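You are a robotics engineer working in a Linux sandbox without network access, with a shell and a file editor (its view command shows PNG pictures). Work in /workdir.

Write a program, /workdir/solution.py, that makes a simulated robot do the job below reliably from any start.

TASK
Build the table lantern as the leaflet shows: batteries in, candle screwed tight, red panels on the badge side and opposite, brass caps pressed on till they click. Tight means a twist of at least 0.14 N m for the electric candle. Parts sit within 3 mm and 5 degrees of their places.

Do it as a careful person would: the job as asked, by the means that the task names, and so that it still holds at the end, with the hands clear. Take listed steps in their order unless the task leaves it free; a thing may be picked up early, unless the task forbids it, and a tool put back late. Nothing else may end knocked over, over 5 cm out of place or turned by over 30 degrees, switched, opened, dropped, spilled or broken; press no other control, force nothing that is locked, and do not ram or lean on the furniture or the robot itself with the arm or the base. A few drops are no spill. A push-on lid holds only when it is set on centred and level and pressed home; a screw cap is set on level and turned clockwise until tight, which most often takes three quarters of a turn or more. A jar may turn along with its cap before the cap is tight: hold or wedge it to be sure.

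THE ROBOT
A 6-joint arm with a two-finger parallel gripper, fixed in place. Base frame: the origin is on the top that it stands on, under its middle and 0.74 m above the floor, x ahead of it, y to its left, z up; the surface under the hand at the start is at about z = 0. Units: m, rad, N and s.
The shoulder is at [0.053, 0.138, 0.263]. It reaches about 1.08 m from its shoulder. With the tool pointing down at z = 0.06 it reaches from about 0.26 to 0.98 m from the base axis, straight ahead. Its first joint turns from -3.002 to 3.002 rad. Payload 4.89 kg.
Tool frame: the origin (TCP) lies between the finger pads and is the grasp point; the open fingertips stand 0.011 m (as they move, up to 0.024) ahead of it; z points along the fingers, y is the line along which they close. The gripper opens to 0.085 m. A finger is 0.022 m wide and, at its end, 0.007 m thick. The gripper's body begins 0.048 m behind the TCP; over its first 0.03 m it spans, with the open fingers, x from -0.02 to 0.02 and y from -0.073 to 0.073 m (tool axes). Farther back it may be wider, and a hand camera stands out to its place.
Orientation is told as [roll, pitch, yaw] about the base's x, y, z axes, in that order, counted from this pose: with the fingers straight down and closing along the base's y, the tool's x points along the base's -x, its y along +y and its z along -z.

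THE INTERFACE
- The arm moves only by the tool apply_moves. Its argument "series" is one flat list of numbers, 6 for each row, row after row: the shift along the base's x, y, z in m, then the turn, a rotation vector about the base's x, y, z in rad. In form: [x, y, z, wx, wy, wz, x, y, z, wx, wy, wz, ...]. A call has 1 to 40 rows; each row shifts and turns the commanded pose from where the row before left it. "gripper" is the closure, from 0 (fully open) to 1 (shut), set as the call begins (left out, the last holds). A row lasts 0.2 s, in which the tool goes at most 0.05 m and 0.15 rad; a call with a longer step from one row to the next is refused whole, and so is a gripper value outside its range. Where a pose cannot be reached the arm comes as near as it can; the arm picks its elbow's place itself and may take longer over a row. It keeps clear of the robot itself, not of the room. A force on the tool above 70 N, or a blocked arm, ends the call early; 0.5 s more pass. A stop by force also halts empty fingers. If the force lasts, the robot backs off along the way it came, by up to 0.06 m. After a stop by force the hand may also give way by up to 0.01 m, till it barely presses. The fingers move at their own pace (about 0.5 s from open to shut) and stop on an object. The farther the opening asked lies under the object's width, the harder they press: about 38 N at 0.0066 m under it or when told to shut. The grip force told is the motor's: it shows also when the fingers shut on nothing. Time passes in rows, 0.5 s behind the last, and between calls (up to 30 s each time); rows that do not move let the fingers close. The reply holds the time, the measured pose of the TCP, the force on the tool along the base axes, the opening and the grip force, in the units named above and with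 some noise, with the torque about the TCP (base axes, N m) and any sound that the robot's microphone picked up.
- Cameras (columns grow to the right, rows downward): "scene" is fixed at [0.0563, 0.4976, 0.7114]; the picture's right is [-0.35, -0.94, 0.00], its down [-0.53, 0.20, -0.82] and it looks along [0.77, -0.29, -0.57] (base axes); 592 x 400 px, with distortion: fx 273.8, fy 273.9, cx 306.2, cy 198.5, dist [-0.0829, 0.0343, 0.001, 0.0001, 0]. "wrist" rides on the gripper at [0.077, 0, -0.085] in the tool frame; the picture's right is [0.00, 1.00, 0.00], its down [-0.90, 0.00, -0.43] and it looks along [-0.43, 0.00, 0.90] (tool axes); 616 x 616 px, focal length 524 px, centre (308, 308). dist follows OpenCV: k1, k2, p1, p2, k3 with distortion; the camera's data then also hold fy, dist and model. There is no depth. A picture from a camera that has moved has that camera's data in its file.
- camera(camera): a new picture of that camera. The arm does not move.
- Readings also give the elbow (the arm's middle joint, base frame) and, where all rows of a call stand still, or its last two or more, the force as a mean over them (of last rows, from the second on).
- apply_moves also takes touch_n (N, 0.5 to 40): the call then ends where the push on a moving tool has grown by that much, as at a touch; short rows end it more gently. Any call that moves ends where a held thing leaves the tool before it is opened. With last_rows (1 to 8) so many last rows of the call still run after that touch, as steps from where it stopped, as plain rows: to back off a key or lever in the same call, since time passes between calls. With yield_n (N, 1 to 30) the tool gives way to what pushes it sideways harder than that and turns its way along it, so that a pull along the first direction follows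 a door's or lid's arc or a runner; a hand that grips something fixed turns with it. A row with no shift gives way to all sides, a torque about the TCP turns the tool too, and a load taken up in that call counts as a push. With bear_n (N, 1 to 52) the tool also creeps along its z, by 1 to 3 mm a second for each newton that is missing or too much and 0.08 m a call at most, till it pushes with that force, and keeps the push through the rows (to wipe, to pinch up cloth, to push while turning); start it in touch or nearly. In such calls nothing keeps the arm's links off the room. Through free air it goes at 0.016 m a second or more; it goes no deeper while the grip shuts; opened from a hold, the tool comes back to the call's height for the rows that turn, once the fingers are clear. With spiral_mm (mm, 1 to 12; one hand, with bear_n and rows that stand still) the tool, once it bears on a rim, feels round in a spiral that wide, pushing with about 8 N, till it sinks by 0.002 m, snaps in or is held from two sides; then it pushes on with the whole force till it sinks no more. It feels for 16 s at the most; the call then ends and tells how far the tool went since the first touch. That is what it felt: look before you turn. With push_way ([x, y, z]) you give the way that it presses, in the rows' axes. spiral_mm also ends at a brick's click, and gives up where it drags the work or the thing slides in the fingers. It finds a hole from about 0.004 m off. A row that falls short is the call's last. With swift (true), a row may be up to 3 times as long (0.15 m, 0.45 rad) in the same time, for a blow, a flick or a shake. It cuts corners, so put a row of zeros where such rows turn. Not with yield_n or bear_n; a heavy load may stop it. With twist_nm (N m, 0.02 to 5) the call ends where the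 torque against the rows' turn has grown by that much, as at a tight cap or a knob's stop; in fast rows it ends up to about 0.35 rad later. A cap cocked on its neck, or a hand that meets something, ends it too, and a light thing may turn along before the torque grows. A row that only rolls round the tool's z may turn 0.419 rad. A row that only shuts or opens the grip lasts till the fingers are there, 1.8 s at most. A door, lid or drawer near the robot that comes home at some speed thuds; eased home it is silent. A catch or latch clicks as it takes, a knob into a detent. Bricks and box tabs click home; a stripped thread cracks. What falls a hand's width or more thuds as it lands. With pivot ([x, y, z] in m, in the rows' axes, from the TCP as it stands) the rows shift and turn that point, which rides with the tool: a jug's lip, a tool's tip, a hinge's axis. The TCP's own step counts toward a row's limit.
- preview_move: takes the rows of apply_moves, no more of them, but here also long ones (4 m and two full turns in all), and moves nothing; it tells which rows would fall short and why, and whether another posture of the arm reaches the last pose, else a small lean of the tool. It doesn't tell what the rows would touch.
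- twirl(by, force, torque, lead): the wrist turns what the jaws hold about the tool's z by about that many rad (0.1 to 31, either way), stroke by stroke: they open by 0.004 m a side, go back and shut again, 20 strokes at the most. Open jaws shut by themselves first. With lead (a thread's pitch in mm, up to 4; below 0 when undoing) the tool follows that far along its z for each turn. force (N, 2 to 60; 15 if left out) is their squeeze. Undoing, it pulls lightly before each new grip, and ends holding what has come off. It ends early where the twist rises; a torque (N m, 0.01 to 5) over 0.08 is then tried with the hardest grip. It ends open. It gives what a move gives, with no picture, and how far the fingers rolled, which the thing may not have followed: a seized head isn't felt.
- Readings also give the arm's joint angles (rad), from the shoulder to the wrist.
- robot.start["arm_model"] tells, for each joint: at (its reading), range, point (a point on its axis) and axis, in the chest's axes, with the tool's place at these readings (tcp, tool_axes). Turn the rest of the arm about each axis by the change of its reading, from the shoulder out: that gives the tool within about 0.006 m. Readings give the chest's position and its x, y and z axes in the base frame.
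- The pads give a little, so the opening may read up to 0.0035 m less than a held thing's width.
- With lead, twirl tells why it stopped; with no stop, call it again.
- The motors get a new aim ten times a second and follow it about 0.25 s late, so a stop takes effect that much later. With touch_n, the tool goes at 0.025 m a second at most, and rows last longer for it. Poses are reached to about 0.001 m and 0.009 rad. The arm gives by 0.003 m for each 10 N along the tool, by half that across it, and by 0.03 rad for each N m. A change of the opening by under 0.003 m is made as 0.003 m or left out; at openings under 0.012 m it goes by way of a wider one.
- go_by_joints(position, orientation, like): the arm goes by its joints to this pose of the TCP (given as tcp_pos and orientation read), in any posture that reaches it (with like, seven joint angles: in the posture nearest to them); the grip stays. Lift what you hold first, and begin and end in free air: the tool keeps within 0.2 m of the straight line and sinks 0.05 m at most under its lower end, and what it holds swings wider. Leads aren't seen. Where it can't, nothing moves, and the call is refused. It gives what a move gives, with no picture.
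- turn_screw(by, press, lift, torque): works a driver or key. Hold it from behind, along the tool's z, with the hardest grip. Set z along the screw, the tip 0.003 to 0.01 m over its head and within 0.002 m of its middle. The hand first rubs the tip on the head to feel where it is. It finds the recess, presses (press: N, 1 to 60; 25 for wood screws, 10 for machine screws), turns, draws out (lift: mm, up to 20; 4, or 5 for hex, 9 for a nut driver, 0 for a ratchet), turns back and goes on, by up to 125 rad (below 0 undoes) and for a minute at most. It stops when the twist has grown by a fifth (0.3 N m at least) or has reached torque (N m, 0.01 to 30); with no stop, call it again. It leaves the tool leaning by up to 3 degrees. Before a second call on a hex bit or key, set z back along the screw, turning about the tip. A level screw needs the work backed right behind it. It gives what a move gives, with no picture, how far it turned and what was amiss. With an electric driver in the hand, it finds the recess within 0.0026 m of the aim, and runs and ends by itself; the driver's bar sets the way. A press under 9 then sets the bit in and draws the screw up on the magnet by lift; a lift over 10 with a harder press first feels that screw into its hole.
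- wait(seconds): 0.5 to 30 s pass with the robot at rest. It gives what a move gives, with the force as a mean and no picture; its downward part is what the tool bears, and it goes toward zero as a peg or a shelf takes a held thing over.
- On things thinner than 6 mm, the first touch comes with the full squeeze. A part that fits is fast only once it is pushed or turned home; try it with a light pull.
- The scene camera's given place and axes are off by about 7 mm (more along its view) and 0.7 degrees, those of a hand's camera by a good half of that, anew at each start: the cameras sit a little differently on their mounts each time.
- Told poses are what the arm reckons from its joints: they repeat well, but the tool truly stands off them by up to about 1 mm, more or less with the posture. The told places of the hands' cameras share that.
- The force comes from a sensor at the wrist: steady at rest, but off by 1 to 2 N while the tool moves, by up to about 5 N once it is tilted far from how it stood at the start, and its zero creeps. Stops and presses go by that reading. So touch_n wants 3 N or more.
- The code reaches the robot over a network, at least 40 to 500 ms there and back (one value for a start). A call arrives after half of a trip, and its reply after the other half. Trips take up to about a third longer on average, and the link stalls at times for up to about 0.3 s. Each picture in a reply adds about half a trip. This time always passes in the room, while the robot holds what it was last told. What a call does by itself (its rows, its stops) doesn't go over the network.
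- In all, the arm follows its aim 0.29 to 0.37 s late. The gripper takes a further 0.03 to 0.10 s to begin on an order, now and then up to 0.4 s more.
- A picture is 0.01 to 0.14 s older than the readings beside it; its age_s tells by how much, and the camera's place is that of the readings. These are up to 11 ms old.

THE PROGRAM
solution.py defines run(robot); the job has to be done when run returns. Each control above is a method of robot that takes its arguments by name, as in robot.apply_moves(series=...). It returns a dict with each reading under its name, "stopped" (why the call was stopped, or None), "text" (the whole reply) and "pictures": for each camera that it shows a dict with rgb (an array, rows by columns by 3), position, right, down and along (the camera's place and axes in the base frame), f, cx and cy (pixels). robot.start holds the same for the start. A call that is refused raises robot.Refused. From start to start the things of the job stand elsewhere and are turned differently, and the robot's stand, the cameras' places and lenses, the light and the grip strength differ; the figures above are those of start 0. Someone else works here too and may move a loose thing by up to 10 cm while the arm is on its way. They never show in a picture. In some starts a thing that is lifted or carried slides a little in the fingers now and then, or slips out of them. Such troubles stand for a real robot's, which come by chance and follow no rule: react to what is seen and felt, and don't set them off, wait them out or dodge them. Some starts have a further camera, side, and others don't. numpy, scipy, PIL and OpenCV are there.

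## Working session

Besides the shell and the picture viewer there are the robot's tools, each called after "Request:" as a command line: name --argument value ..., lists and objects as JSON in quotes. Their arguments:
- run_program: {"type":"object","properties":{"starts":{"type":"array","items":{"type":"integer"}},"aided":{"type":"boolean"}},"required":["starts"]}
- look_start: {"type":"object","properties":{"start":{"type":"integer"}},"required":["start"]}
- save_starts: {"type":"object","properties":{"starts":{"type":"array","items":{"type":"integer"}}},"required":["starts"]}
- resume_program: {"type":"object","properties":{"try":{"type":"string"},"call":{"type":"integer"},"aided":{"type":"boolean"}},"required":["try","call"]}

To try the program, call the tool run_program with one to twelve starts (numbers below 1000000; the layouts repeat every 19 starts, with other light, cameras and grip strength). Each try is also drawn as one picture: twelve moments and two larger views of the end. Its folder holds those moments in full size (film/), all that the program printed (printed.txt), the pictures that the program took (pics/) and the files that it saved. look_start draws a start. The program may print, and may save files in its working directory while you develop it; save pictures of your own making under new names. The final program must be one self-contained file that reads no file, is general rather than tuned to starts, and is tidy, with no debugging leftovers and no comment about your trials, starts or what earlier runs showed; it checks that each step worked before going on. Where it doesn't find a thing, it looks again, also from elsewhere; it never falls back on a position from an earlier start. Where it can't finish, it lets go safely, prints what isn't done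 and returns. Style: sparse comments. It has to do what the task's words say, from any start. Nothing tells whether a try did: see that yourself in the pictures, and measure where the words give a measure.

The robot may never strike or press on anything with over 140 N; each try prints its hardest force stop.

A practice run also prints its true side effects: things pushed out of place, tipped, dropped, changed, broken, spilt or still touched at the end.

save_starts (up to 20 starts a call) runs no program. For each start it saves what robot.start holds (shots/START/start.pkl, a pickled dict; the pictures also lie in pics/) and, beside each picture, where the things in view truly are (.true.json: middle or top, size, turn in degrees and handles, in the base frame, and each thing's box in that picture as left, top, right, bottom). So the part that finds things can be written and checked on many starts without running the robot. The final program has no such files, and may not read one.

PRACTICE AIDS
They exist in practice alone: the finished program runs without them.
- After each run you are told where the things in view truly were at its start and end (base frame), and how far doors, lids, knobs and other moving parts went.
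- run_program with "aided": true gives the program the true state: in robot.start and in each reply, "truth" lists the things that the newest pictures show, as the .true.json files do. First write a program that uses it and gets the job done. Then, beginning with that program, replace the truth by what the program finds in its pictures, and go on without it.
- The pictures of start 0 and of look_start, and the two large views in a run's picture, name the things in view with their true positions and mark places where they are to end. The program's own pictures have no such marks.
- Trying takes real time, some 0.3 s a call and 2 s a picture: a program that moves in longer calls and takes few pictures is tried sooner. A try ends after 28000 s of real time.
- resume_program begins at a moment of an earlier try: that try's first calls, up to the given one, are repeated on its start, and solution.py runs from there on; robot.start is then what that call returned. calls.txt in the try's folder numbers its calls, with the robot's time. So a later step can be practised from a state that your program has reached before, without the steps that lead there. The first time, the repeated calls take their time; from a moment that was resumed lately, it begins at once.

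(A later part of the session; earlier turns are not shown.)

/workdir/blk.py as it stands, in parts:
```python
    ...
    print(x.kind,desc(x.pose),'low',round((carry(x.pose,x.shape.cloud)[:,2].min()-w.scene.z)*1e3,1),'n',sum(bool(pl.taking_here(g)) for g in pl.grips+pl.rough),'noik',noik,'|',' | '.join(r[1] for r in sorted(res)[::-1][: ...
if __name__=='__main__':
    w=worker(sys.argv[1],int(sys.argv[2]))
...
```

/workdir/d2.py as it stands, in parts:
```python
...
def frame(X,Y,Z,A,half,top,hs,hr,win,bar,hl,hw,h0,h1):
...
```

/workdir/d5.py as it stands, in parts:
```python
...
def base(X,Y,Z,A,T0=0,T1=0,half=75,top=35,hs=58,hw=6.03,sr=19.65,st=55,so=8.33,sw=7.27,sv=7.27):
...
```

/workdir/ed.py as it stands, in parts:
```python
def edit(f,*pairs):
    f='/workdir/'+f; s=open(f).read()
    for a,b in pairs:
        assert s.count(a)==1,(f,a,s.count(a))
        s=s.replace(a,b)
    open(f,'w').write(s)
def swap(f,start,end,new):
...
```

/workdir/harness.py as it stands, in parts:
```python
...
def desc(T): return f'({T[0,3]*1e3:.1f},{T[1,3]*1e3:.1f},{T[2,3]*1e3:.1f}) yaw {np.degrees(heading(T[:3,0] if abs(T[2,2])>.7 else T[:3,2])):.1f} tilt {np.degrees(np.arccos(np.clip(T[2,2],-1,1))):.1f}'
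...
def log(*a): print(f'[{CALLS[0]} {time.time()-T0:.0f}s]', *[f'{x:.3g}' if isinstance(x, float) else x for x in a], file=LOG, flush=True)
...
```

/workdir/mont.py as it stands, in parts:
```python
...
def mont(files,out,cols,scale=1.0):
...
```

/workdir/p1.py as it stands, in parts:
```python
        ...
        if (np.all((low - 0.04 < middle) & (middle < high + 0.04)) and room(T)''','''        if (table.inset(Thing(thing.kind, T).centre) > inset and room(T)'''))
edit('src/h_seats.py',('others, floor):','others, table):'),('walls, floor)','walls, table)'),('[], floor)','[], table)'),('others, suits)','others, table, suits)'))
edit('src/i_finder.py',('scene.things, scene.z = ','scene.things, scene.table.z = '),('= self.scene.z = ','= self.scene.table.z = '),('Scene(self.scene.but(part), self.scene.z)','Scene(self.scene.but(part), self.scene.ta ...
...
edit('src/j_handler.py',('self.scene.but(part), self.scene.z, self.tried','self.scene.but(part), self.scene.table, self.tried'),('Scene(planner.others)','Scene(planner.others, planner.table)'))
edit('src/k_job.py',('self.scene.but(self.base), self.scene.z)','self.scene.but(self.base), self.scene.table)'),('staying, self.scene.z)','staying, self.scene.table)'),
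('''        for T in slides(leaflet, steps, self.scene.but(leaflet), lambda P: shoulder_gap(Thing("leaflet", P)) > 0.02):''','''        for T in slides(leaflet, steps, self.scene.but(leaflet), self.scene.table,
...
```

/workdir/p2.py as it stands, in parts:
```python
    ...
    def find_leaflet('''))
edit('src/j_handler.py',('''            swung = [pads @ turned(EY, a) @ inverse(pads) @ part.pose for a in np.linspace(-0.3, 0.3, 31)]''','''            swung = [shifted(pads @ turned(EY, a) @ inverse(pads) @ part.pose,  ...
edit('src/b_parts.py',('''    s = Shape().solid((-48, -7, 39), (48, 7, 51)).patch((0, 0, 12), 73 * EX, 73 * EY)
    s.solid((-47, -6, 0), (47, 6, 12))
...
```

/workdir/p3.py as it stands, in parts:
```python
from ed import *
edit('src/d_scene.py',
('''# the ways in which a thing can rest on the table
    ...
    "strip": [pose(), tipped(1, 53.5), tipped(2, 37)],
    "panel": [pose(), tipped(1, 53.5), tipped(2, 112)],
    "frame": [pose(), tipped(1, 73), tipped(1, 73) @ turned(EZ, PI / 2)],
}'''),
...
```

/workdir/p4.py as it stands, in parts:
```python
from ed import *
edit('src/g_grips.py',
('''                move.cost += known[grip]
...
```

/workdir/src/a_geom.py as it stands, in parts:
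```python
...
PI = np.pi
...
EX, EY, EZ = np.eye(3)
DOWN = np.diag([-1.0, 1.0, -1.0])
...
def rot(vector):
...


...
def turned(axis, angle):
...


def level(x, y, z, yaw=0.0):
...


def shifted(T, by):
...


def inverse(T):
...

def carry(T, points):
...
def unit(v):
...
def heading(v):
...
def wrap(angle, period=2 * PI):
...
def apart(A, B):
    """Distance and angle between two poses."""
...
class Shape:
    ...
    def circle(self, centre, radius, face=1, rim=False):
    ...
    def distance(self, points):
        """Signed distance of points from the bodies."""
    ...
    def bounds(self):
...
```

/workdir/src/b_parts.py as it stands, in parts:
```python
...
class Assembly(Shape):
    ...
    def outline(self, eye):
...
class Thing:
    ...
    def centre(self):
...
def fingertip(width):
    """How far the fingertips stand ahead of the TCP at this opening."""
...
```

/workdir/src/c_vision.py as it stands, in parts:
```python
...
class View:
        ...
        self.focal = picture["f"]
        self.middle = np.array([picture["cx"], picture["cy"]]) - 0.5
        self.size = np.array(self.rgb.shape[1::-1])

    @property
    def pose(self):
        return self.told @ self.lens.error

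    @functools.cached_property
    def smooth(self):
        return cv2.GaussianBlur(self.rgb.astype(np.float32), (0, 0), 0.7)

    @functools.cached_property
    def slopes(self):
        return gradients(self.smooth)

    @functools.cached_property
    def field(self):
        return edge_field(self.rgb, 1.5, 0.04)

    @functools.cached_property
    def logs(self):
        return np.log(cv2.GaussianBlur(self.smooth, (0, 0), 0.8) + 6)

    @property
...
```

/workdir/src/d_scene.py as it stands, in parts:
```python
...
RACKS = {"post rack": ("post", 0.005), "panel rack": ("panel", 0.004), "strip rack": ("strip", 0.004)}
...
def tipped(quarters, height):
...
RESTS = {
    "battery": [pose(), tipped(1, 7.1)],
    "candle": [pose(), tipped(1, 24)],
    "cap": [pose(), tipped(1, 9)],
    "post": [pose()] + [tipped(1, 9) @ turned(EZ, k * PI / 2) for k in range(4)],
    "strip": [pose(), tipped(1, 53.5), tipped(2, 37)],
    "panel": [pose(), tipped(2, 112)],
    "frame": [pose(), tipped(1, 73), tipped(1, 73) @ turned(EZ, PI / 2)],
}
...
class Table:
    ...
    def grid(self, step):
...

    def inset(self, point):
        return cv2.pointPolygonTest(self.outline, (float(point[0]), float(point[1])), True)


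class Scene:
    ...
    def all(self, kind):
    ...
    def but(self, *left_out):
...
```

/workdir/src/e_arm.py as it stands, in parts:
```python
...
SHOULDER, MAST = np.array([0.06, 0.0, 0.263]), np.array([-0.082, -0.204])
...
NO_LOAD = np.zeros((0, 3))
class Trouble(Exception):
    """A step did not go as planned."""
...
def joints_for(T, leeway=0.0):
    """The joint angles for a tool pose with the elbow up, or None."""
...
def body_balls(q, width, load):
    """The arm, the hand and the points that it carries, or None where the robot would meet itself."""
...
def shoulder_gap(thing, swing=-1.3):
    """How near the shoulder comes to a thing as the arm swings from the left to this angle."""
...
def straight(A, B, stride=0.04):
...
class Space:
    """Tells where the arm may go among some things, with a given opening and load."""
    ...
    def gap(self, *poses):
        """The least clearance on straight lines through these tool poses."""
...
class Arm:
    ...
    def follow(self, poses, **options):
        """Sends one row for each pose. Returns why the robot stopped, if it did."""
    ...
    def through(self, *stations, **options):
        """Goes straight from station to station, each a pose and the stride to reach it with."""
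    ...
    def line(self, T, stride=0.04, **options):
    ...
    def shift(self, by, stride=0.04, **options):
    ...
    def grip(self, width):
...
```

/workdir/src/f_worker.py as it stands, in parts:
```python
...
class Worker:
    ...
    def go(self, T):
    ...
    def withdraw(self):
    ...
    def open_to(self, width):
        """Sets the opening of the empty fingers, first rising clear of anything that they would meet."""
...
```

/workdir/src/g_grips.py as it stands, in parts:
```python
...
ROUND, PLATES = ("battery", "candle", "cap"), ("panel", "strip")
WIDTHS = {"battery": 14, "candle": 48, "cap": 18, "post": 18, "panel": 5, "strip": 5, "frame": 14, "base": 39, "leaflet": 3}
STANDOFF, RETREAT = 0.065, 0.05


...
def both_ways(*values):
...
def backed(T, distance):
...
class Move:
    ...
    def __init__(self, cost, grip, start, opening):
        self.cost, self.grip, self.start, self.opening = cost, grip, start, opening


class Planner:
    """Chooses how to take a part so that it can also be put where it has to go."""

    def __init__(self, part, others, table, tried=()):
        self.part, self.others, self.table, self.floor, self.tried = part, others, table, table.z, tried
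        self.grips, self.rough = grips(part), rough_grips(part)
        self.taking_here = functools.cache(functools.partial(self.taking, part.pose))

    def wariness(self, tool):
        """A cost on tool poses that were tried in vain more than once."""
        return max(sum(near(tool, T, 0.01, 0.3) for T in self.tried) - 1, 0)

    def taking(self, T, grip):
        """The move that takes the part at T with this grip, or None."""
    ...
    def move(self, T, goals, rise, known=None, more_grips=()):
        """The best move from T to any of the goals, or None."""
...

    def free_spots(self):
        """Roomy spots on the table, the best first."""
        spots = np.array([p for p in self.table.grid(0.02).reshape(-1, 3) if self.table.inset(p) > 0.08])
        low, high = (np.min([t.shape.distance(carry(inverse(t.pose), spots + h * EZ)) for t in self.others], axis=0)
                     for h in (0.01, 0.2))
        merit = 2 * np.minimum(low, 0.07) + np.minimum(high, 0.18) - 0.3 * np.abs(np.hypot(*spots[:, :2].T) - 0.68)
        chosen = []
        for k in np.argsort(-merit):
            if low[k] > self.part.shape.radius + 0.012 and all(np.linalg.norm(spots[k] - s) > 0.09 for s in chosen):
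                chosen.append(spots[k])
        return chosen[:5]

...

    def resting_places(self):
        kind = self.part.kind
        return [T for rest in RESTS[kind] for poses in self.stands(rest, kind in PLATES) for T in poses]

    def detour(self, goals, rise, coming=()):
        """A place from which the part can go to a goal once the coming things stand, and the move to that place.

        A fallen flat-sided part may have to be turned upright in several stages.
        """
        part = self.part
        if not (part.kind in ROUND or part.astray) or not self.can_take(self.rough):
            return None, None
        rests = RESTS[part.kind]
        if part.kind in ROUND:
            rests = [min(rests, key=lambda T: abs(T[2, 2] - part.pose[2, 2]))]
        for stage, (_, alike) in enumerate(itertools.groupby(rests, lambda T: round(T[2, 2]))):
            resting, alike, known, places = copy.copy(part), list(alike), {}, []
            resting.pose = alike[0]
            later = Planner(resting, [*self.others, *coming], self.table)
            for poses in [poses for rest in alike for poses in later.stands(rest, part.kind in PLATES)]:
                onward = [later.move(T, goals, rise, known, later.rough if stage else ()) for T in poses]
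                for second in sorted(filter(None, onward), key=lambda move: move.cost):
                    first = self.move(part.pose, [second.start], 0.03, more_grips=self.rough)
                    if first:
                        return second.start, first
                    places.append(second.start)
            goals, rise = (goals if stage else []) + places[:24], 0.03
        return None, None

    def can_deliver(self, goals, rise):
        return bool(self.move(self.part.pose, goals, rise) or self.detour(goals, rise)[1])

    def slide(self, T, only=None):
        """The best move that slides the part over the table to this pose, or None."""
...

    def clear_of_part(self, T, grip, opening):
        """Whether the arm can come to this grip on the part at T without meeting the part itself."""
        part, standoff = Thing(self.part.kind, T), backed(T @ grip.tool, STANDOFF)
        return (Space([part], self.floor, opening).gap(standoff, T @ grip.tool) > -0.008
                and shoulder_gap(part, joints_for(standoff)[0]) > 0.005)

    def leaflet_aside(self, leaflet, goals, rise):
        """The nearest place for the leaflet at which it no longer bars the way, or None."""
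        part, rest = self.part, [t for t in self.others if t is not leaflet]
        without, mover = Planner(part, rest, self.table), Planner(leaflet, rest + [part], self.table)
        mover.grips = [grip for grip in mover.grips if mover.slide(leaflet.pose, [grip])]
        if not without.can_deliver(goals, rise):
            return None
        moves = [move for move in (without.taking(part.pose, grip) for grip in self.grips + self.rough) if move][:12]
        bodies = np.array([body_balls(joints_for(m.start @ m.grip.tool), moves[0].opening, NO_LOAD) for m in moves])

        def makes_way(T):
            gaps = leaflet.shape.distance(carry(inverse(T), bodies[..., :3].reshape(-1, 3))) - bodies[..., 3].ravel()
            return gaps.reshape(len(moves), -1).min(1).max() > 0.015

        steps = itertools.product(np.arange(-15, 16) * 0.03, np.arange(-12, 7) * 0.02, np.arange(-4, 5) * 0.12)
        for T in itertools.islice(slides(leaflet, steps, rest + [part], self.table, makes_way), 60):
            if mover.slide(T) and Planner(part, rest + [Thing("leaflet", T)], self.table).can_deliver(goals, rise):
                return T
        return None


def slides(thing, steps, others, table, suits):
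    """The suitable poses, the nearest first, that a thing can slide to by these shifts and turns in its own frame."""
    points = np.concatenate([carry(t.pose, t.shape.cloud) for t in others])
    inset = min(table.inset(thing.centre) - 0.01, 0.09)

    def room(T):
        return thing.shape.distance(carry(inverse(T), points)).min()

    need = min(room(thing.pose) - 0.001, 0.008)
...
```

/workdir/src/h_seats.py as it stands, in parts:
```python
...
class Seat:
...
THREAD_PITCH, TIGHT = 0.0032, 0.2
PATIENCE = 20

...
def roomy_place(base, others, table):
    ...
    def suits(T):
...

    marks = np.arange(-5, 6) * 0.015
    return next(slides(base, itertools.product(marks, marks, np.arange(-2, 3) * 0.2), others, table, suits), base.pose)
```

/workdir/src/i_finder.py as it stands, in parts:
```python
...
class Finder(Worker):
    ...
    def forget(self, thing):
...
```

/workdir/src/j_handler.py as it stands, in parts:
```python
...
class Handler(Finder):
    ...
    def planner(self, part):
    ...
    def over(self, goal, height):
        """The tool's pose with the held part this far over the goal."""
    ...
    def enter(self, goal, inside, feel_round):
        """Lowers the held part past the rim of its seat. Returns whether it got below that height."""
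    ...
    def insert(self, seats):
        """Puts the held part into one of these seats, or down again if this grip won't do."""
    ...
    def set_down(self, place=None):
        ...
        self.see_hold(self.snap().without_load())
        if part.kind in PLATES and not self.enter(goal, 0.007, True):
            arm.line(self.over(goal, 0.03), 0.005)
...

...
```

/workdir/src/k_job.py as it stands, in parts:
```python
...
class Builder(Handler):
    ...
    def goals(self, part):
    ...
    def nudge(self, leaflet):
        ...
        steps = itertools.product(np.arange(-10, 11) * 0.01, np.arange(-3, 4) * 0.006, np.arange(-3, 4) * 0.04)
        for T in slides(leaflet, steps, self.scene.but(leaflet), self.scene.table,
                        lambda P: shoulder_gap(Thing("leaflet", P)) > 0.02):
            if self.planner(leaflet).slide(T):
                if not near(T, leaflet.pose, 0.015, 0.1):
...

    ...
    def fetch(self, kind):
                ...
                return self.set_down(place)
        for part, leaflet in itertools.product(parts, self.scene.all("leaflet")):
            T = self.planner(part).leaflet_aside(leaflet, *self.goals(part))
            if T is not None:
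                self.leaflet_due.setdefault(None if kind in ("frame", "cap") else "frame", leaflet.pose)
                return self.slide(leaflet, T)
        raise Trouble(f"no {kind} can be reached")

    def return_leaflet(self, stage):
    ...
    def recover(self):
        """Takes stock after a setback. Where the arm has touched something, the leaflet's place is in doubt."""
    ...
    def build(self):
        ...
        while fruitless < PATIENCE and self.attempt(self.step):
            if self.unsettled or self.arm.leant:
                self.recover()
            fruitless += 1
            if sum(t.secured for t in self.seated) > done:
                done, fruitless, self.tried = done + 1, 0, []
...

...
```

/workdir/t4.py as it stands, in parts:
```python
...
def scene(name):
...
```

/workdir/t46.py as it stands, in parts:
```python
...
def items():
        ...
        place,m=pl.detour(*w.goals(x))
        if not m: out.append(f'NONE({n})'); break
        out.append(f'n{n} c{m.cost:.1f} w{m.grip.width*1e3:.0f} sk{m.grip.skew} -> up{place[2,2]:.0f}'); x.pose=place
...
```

Request:
resume_program --try "034_start122" --call 265 --aided true

```text
start 122: the program ran to its end; ended at 796 s after 14 calls; force stops 0; side effects: none; picture: runs/042_start122/film.png
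truly, at the start (base frame, m): lantern base middle [0.683, -0.299, 0.048], turned 142.0 degrees; lantern battery middle [0.844, -0.232, 0.045], turned -56.0 degrees; lantern battery middle [0.881, -0.187, 0.045], turned 140.0 degrees; grooved post middle [0.59, -0.148, 0.122], turned 90.0 degrees; grooved post middle [0.59, -0.092, 0.122], turned 180.0 degrees; grooved post middle [0.59, -0.038, 0.122], turned 90.0 degrees; grooved post middle [0.59, 0.017, 0.122], turned 0.0 degrees; red paper panel middle [0.63, -0.665, 0.08], turned 180.0 degrees; lattice strip middle [0.795, -0.663, 0.043], turned 180.0 degrees; blue paper panel middle [0.63, -0.61, 0.08], turned -180.0 degrees; lattice strip middle [0.795, -0.608, 0.043], turned 180.0 degrees; red paper panel middle [0.63, -0.555, 0.08], turned 180.0 degrees; lattice strip middle [0.795, -0.553, 0.043], turned 180.0 degrees; blue paper panel middle [0.63, -0.495, 0.08], turned -180.0 degrees; lattice strip middle [0.795, -0.498, 0.043], turned 180.0 degrees; lantern top frame middle [0.744, 0.11, 0.045], turned -12.0 degrees
truly, at the end (base frame, m): lantern base middle [0.683, -0.299, 0.048], turned 142.0 degrees; grooved post middle [0.764, -0.289, 0.131], turned 142.0 degrees; grooved post middle [0.673, -0.217, 0.131], turned -128.0 degrees; grooved post middle [0.693, -0.381, 0.131], turned 52.0 degrees; grooved post middle [0.601, -0.309, 0.131], turned -39.0 degrees; red paper panel middle [0.718, -0.253, 0.111], turned -38.0 degrees; lattice strip middle [0.795, -0.66, 0.042], turned -180.0 degrees; blue paper panel middle [0.732, -0.72, 0.035], turned 166.0 degrees; lattice strip middle [0.795, -0.608, 0.043], turned 180.0 degrees; red paper panel middle [0.647, -0.345, 0.111], turned -38.0 degrees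; lattice strip middle [0.795, -0.553, 0.043], turned 180.0 degrees; blue paper panel middle [0.571, -0.012, 0.073], turned -180.0 degrees; lattice strip middle [0.795, -0.498, 0.043], turned 180.0 degrees; lantern top frame middle [0.744, 0.11, 0.045], turned -12.0 degrees; electric candle middle [0.76, -0.121, 0.044], turned 39.0 degrees; corner cap middle [0.608, 0.172, 0.029], turned 155.0 degrees
True d(-3.5,-0.5,0.1)mm r(0,2,-2) d(-3.4,0.0,0.0)mm r(-0,0,0) ([[0.517, -0.012, 0.023]], array([-0.5, -0.5,  0.2]))
None ([[0.571, -0.012, 0.073]], array([-0.9,  0.7,  8.4]))
([[0.571, -0.012, 0.073]], array([ 0.3, -0.9, -0.7]))
([[0.571, -0.012, 0.073]], array([ 0.3, -0.9, -0.7]))
([[0.571, -0.012, 0.073]], array([ 0.3, -0.9, -0.7]))
```

```bash
cd /workdir && cat > /tmp/e.py <<'EOF'
import sys; sys.path.insert(0,'/workdir')
from ed import *
edit('src/d_scene.py',
('''    "panel": [pose(), tipped(2, 112)],
    "frame": [pose(), tipped(1, 73), tipped(1, 73) @ turned(EZ, PI / 2)],''','''    "panel": [pose(), tipped(1, 53.5), tipped(2, 112)],
    "frame": [pose(), tipped(0.7, 65), tipped(0.7, 65) @ turned(EZ, PI / 2)],'''))
edit('src/g_grips.py',
('''        self.cost, self.grip, self.start, self.opening = cost, grip, start, opening
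''','''        self.cost, self.grip, self.start, self.opening = cost, grip, start, opening
        self.tool = start @ grip.tool


class Stroke:
    """A way to move a part with the fingertips: touch it along a direction, bear on it and follow these poses."""

    def __init__(self, opening, direction, poses):
        self.opening, self.direction, self.poses, self.tool = opening, direction, poses, poses[0]
        self.approach = [shifted(self.tool, up * EZ - 0.02 * direction) for up in (0.04, 0)]
'''),
('''STANDOFF, RETREAT = 0.065, 0.05''','''STANDOFF, RETREAT = 0.065, 0.05
LEAN = 0.1'''),
('''    def resting_places(self):
        kind = self.part.kind
        return [T for rest in RESTS[kind] for poses in self.stands(rest, kind in PLATES) for T in poses]''','''    def resting_places(self):
        return [T for rest in RESTS[self.part.kind] for poses in self.stands(rest) for T in poses]'''),
('later.stands(rest, part.kind in PLATES)','later.stands(rest)'),
('''    def can_deliver(self, goals, rise):
        return bool(self.move(self.part.pose, goals, rise) or self.detour(goals, rise)[1])
''','''    def first_move(self, goals, rise):
        return self.move(self.part.pose, goals, rise) or self.detour(goals, rise)[1]

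    def best_stroke(self, strokes):
        space = Space(self.others, self.floor, strokes[0].opening)
        free = (s for s in sorted(strokes, key=lambda s: self.wariness(s.tool)) if space.gap(s.tool) > 0.003)
        return next((s for s in free if space.gap(*s.approach, *s.poses, shifted(s.poses[-1], 0.04 * EZ)) > 0.003), None)

    def rake(self, spot, turn=0.0):
        """The stroke that drags the part by its top to this spot and turns it by so much, or None."""
        part = self.part
        start, end = pose(part.centre), level(*spot[:2], part.centre[2], turn)
        need = min(self.room(part.pose) - 0.002, 0.003)
        if any(self.room(T @ inverse(start) @ part.pose) < need for T in straight(start, end, 0.012)):
            return None
        opening = 0.05 if part.kind == "panel" else 0.0
        tips = pose(np.ptp(part.shape.bounds, axis=0).min() / 2 * EZ)
        hands = [tips @ pose(axes=rot(EZ * yaw) @ rot(EY * tilt) @ DOWN) for tilt in (0, 0.3, -0.3) for yaw in np.arange(12) * PI / 6]
        return self.best_stroke([Stroke(opening, -EZ, [backed(T @ hand, fingertip(opening)) for T in (start, end)]) for hand in hands])

    def swing_up(self, wall, length):
        """The stroke that pushes a flat panel against a wall and swings it up until it leans there, or None."""
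        tips = [carry(wall, rot(EX * a) @ (0, length, 0.0014) + (0.005 * np.sin(a) + 0.011) * EY)
                for a in np.linspace(0, PI / 2 + LEAN, 15)]
        hands = [pose(fingertip(0) * EZ, wall[:3, :3] @ rot(EZ * yaw) @ DOWN) for yaw in both_ways(PI / 2)]
        return self.best_stroke([Stroke(0.0, -wall[:3, 1], [shifted(hand, tip) for tip in tips]) for hand in hands])

    def stroke(self):
        """A stroke that brings a fallen part nearer to being taken, or None."""
        part = self.part
        if part.kind == "panel" and abs(part.pose[2, 1]) > 0.99 and part.centre[2] < self.floor + 0.008:
            for wall, _ in sorted(self.walls(), key=lambda pair: np.linalg.norm(carry(pair[0], 0.06 * EY) - part.centre)):
                turn, spot = heading(wall[:3, 0]) - heading(part.pose[:3, 0]), carry(wall, 0.062 * EY)
                swing = self.swing_up(wall, (0.112 if abs(wrap(turn, PI)) < PI / 4 else 0.107) - 0.004)
                there = np.linalg.norm(spot - part.centre) < 0.011 and abs(wrap(turn, PI / 2)) < 0.25
                stroke = swing and (swing if there else self.rake(spot, wrap(turn, PI / 2)))
                if stroke and self.table.inset(spot) > 0.04:
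                    return stroke
        here = np.r_[part.centre[:2], self.floor]
        spots = np.r_[[here], self.table.spots(min(self.table.inset(here), 0.08))]
        merit = self.roominess(spots) - 0.2 * np.linalg.norm(spots - here, axis=1)
        return next(filter(None, (self.rake(spots[k]) for k in np.argsort(-merit) if merit[k] > merit[0] + 0.01)), None)
'''),
('''    def leaflet_aside(self, leaflet, goals, rise):
        """The nearest place for the leaflet at which it no longer bars the way, or None."""''','''    def leaflet_aside(self, leaflet, solve):
        """The nearest place for the leaflet at which solve(planner) finds a way to the part, or None."""'''),
('''        if not without.can_deliver(goals, rise):
            return None
        moves = [move for move in (without.taking(part.pose, grip) for grip in self.grips + self.rough) if move][:12]
        bodies = np.array([body_balls(joints_for(m.start @ m.grip.tool), moves[0].opening, NO_LOAD) for m in moves])
''','''        moves = [solve(without)]
        if not moves[0]:
            return None
        moves += itertools.islice(filter(None, map(without.taking_here, without.grips + without.rough)), 12)
        bodies = np.array([body_balls(joints_for(move.tool), moves[0].opening, NO_LOAD) for move in moves])
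'''),
('''mover.slide(T) and Planner(part, rest + [Thing("leaflet", T)], self.table).can_deliver(goals, rise):''','''mover.slide(T) and solve(Planner(part, rest + [Thing("leaflet", T)], self.table)):'''),
('''slides(leaflet, steps, rest + [part], self.table, makes_way)''','''mover.slides(steps, makes_way)'''),
('''    def wariness(self, tool):''','''    @functools.cached_property
    def around(self):
        return np.concatenate([carry(t.pose, t.shape.cloud) for t in self.others])

    def room(self, T):
        """The gap between the part at T and the other things."""
        return self.part.shape.distance(carry(inverse(T), self.around)).min()

    def wariness(self, tool):'''))
swap('src/g_grips.py','    def free_spots(','    def resting_places(','''    def clearance(self, points):
        return np.min([t.shape.distance(carry(inverse(t.pose), points)) for t in self.others], axis=0)

    def roominess(self, spots):
        low, high = (self.clearance(spots + height * EZ) for height in (0.01, 0.2))
        return 2 * np.minimum(low, 0.07) + np.minimum(high, 0.18) - 0.3 * np.abs(np.hypot(*spots[:, :2].T) - 0.68)

    def free_spots(self):
        """Roomy spots on the table, the best first."""
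        spots, chosen = self.table.spots(0.08), []
        spots = spots[self.clearance(spots + 0.01 * EZ) > self.part.shape.radius + 0.012]
        for spot in spots[np.argsort(-self.roominess(spots))]:
            if all(np.linalg.norm(spot - other) > 0.09 for other in chosen):
                chosen.append(spot)
        return chosen[:5]

    def walls(self):
        """Frames at the foot of the racks' sides, with y pointing outward, and the heights there; the roomiest first."""
        found = []
        for rack, k in itertools.product((t for t in self.others if t.kind in RACKS), range(4)):
            length, width, height = rack.shape.bounds[1]
            found += [(rack.pose @ turned(EZ, k * PI / 2) @ pose((aside, length if k % 2 else width, 0)), height)
                      for aside in [0] + both_ways((width if k % 2 else length) - 0.03) * (k % 2 == 0 or bool(width > 0.05))]
        return sorted(found, key=lambda pair: -self.roominess(carry(pair[0], [0.01 * EY]))[0])

    def stands(self, rest):
        """For each free place, the part's poses if it rested there in this way. Plates are leant against a rack."""
        centred = shifted(rest, -carry(rest, np.mean(self.part.shape.bounds, axis=0)) * (1, 1, 0))
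        if self.part.kind not in PLATES:
            return [[level(*spot, yaw) @ centred for yaw in np.arange(12) * PI / 6] for spot in self.free_spots()]
        leaning = [wall @ pose((0, 0.003 + LEAN * height, 0), rot(EX * LEAN)) for wall, height in self.walls()]
        loose = Planner(self.part, [t for t in self.others if t.kind not in RACKS], self.table)
        return [[T @ turned(EZ, half) @ centred for half in (0, PI)] for T in leaning if loose.room(T @ centred) > 0.015][:10]

''')
swap('src/g_grips.py','\n\ndef slides(',None,'')
edit('src/g_grips.py',('''    def clear_of_part(''','''    def slides(self, steps, suits):
        """The suitable poses, the nearest first, that the part can slide to by these shifts and turns in its own frame."""
        part = self.part
        inset, need = min(self.table.inset(part.centre) - 0.01, 0.09), min(self.room(part.pose) - 0.001, 0.008)
        for x, y, yaw in sorted(steps, key=lambda s: np.linalg.norm(np.multiply(s, (1, 1, 0.5 * part.shape.radius)))):
            T = part.pose @ level(x, y, 0, yaw)
            if (self.table.inset(Thing(part.kind, T).centre) > inset and self.room(T) > need and suits(T)
                    and all(self.room(S) > need for S in straight(part.pose, T, 0.012))):
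                yield T

    def clear_of_part('''))
edit('src/d_scene.py',('''    def inset(self, point):''','''    def spots(self, inset):
        return np.array([spot for spot in self.grid(0.02).reshape(-1, 3) if self.inset(spot) > inset])

    def inset(self, point):'''))
edit('src/h_seats.py',('''    return next(slides(base, itertools.product(marks, marks, np.arange(-2, 3) * 0.2), others, table, suits), base.pose)''',
'''    return next(Planner(base, others, table).slides(itertools.product(marks, marks, np.arange(-2, 3) * 0.2), suits), base.pose)'''))
edit('src/k_job.py',
('''        for T in slides(leaflet, steps, self.scene.but(leaflet), self.scene.table,
                        lambda P: shoulder_gap(Thing("leaflet", P)) > 0.02):
            if self.planner(leaflet).slide(T):''','''        planner = self.planner(leaflet)
        for T in planner.slides(steps, lambda P: shoulder_gap(Thing("leaflet", P)) > 0.02):
            if planner.slide(T):'''),
('''        for part, leaflet in itertools.product(parts, self.scene.all("leaflet")):
            T = self.planner(part).leaflet_aside(leaflet, *self.goals(part))
            if T is not None:
                self.leaflet_due.setdefault(None if kind in ("frame", "cap") else "frame", leaflet.pose)
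                return self.slide(leaflet, T)
        raise Trouble(f"no {kind} can be reached")
''','''        if self.make_way(parts, lambda planner: planner.first_move(*self.goals(planner.part))):
            return None
        fallen = [part for part in parts if part.astray]
        for part in fallen:
            stroke = self.planner(part).stroke()
            if stroke:
                return self.shove(part, stroke)
        if not self.make_way(fallen, Planner.stroke):
            raise Trouble(f"no {kind} can be reached")

    def make_way(self, parts, solve):
        """Draws the leaflet aside if that opens a way to one of the parts. Returns whether it did."""
        for part, leaflet in itertools.product(parts, self.scene.all("leaflet")):
            T = self.planner(part).leaflet_aside(leaflet, solve)
            if T is not None:
                self.leaflet_due.setdefault(None if part.kind in ("frame", "cap") else "frame", leaflet.pose)
                self.slide(leaflet, T)
                return True
        return False
'''),
('''            if self.unsettled or self.arm.leant:
                self.recover()
            fruitless += 1
''','''            fruitless += 3 if self.unsettled else 1
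            if self.unsettled or self.arm.leant:
                self.recover()
'''))
edit('src/h_seats.py',('PATIENCE = 20','PATIENCE = 50'))
swap('src/j_handler.py','''        if part.kind in PLATES and not self.enter(''','''        log('  down\'''','''        arm.through((self.over(goal, 0.005), 0.005), (self.over(goal, -0.008), 0.001), touch_n=4)
''')
edit('src/j_handler.py',('''    def press(self, part):''','''    def shove(self, part, stroke):
        """Moves a fallen part with the fingertips."""
        arm, dragging = self.arm, len(stroke.poses) == 2
        log('SHOVE', part.kind, dragging, desc(part.pose), desc(stroke.poses[0]), desc(stroke.poses[-1]))  # DEV
        self.tried.append(stroke.tool)
        self.open_to(stroke.opening)
        self.go(stroke.approach[0])
        if not arm.line(stroke.approach[1], 0.005, touch_n=4) or dragging:
            touched = arm.line(shifted(stroke.tool, 0.008 * stroke.direction), 0.002, touch_n=4)
            log('  touched', bool(touched), (arm.tool - stroke.tool)[:3, 3] * 1e3, arm.force)  # DEV
            if touched and dragging:
                arm.shift(-0.0025 * EZ)
                log('  bearing', arm.force)  # DEV
                arm.line(shifted(stroke.poses[1], (arm.aim - stroke.tool)[:3, 3]), 0.005, touch_n=15)
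            elif touched and apart(arm.tool, stroke.tool)[0] < 0.007:
                arm.follow(stroke.poses)
        log('  shoved', (arm.tool - stroke.poses[-1])[:3, 3] * 1e3, arm.force)  # DEV
        arm.through((shifted(arm.aim, 0.008 * EZ), 0.002), (shifted(arm.aim, 0.04 * EZ), 0.01))
        self.forget(part)
        self.withdraw()

    def press(self, part):'''))
edit('t46.py',('''    for step in range(4):''','''    for step in range(8):'''),
('''        if not m: out.append(f'NONE({n})'); break
''','''        if not m:
            s=pl.stroke()
            if not s: out.append(f'NONE({n})'); break
            if len(s.poses)==2:
                x.pose=s.poses[1]@inverse(s.poses[0])@x.pose; out.append('rake%.0f'%(apart(*s.poses)[0]*1e3))
                if pl.room(x.pose)>.002:
                    c=x.centre; nrm=x.pose[:3,1]*np.sign(x.pose[2,1]); x.pose=pose(np.r_[c[:2],w.scene.z+.0025],rot(unit(np.cross(nrm,EZ))*np.arccos(min(nrm[2],1))))@pose(-c)@x.pose
            else:
                wall=min((a for a,_ in pl.walls() if a[:3,1]@s.direction<-.99),key=lambda a:np.linalg.norm(carry(a,.062*EY)-x.centre)); out.append('swing')
                lo=carry(inverse(wall)@x.pose,x.shape.cloud).min(0); x.pose=wall@pose((0,.0075,0.0005),rot(EX*(PI/2+LEAN)))@pose(-lo*(0,1,1))@inverse(wall)@x.pose
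            continue
'''),('n{n} c{m.cost:.1f} w{m.grip.width*1e3:.0f} sk{m.grip.skew} -> up','n{n} w{m.grip.width*1e3:.0f}>up'))
EOF
python3 /tmp/e.py; (timeout 580 python3 t46.py panel 2>&1 | cut -c1-170 > /tmp/a.txt &  timeout 580 python3 t46.py strip frame post 2>&1 | cut -c1-170 > /tmp/b.txt; wait); cat /tmp/a.txt /tmp/b.txt
```

```text
1 2 032 panel [715 -49  34] 12 n2 w17>up0 n80 w5>up1 SEAT 5s
1 3 101 panel [ 715 -480   57] 33 n2 w17>up1 SEAT 1s
0 4 101 panel [ 753 -818   25] 1 NONE(0) 1s
1 4 101 panel [ 630 -553   80] 84 SEAT 0s
1 8 103 panel [ 679 -296   89] 30 n20 w13>up1 SEAT 3s
0 9 103 panel [ 637 -726   33] 10 rake46 NONE(0) 1s
0 10 103 panel [ 768 -368   45] 20 rake47 NONE(0) 2s
1 10 103 panel [ 684 -301   78] 1 NONE(2) 123s
1 13 106 panel [ 631 -501   80] 84 SEAT 0s
0 14 106 panel [ 726 -439   37] 11 n10 w9>up0 n65 w5>up1 SEAT 4s
1 19 108 panel [ 645 -372   85] 32 n15 w5>up1 SEAT 2s
1 20 108 panel [ 696 -431   60] 39 n8 w17>up0 n80 w5>up1 SEAT 4s
0 21 108 panel [ 684 -564   60] 17 rake166 rake45 NONE(0) 23s
1 21 108 panel [ 706 -431   59] 39 n8 w17>up0 n80 w5>up1 SEAT 4s
0 29 111 panel [ 905 -436   24] 1 NONE(0) 13s
1 30 111 panel [ 703 -381  115] 89 SEAT 0s
1 0 t66 post [ 562 -315   52] 75 n26 w24>up1 SEAT 4s
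0 1 t73 strip [ 821 -534   36] 1 NONE(0) 16s
0 6 101 strip [ 731 -531   42] 26 n2 w37>up0 SEAT 5s
1 7 101 frame [ 757 -319  253] 0 SEAT 0s
1 12 103 frame [751 110  47] 1 SEAT 0s
1 16 106 strip [ 761 -298   50] 29 n4 w17>up0 SEAT 10s
1 17 106 strip [ 767 -232   36] 36 n8 w37>up0 SEAT 8s
1 18 106 frame [786 -82  55] 8 SEAT 0s
0 22 108 strip [ 760 -614   39] 14 NONE(1) 75s
0 23 108 strip [ 703 -494   36] 3 rake108 NONE(0) 15s
1 27 111 post [ 687 -181   53] 78 n140 w18>up1 SEAT 4s
1 28 111 post [711 -57  29] 90 n37 w18>up1 SEAT 2s
0 32 111 strip [ 755 -454   43] 25 n5 w12>up1 SEAT 2s
0 33 111 strip [ 771 -470   36] 20 n22 w37>up0 SEAT 4s
1 34 111 frame [805  93  46] 0 SEAT 0s
```

```bash
cd /workdir && cat > top.py <<'EOF'
from wk import *
def top(w,S=380,extra=()):
    im=np.full((S,int(S*1.3),3),255,np.uint8); k=S/0.95
    px=lambda p: np.int32(np.c_[(0.3-p[:,1])*k,(1.0-p[:,0])*k])
    cv2.polylines(im,[px(w.scene.table.outline.reshape(-1,2))],True,(0,0,0))
    cv2.circle(im,tuple(map(int,px(SHOULDER[None])[0])),int(.92*k),(200,200,200))
    for t in sorted([*w.scene.things,*extra],key=lambda t:t.astray):
        cv2.polylines(im,[cv2.convexHull(px(carry(t.pose,t.shape.cloud)))],True,(0,0,255) if t.astray else (90,90,90))
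    return im
if __name__=='__main__':
    from t46 import items
    ims=[]
    for k,run,w,x in items():
        im=top(w); cv2.putText(im,f'{k} {x.kind}',(4,16),0,.6,(0,0,0),2); ims.append(im)
    mont(ims,'v/a.png',3,1)
EOF
python3 top.py 9 10 21 29 1 22 23
```

```text
(no output)
```

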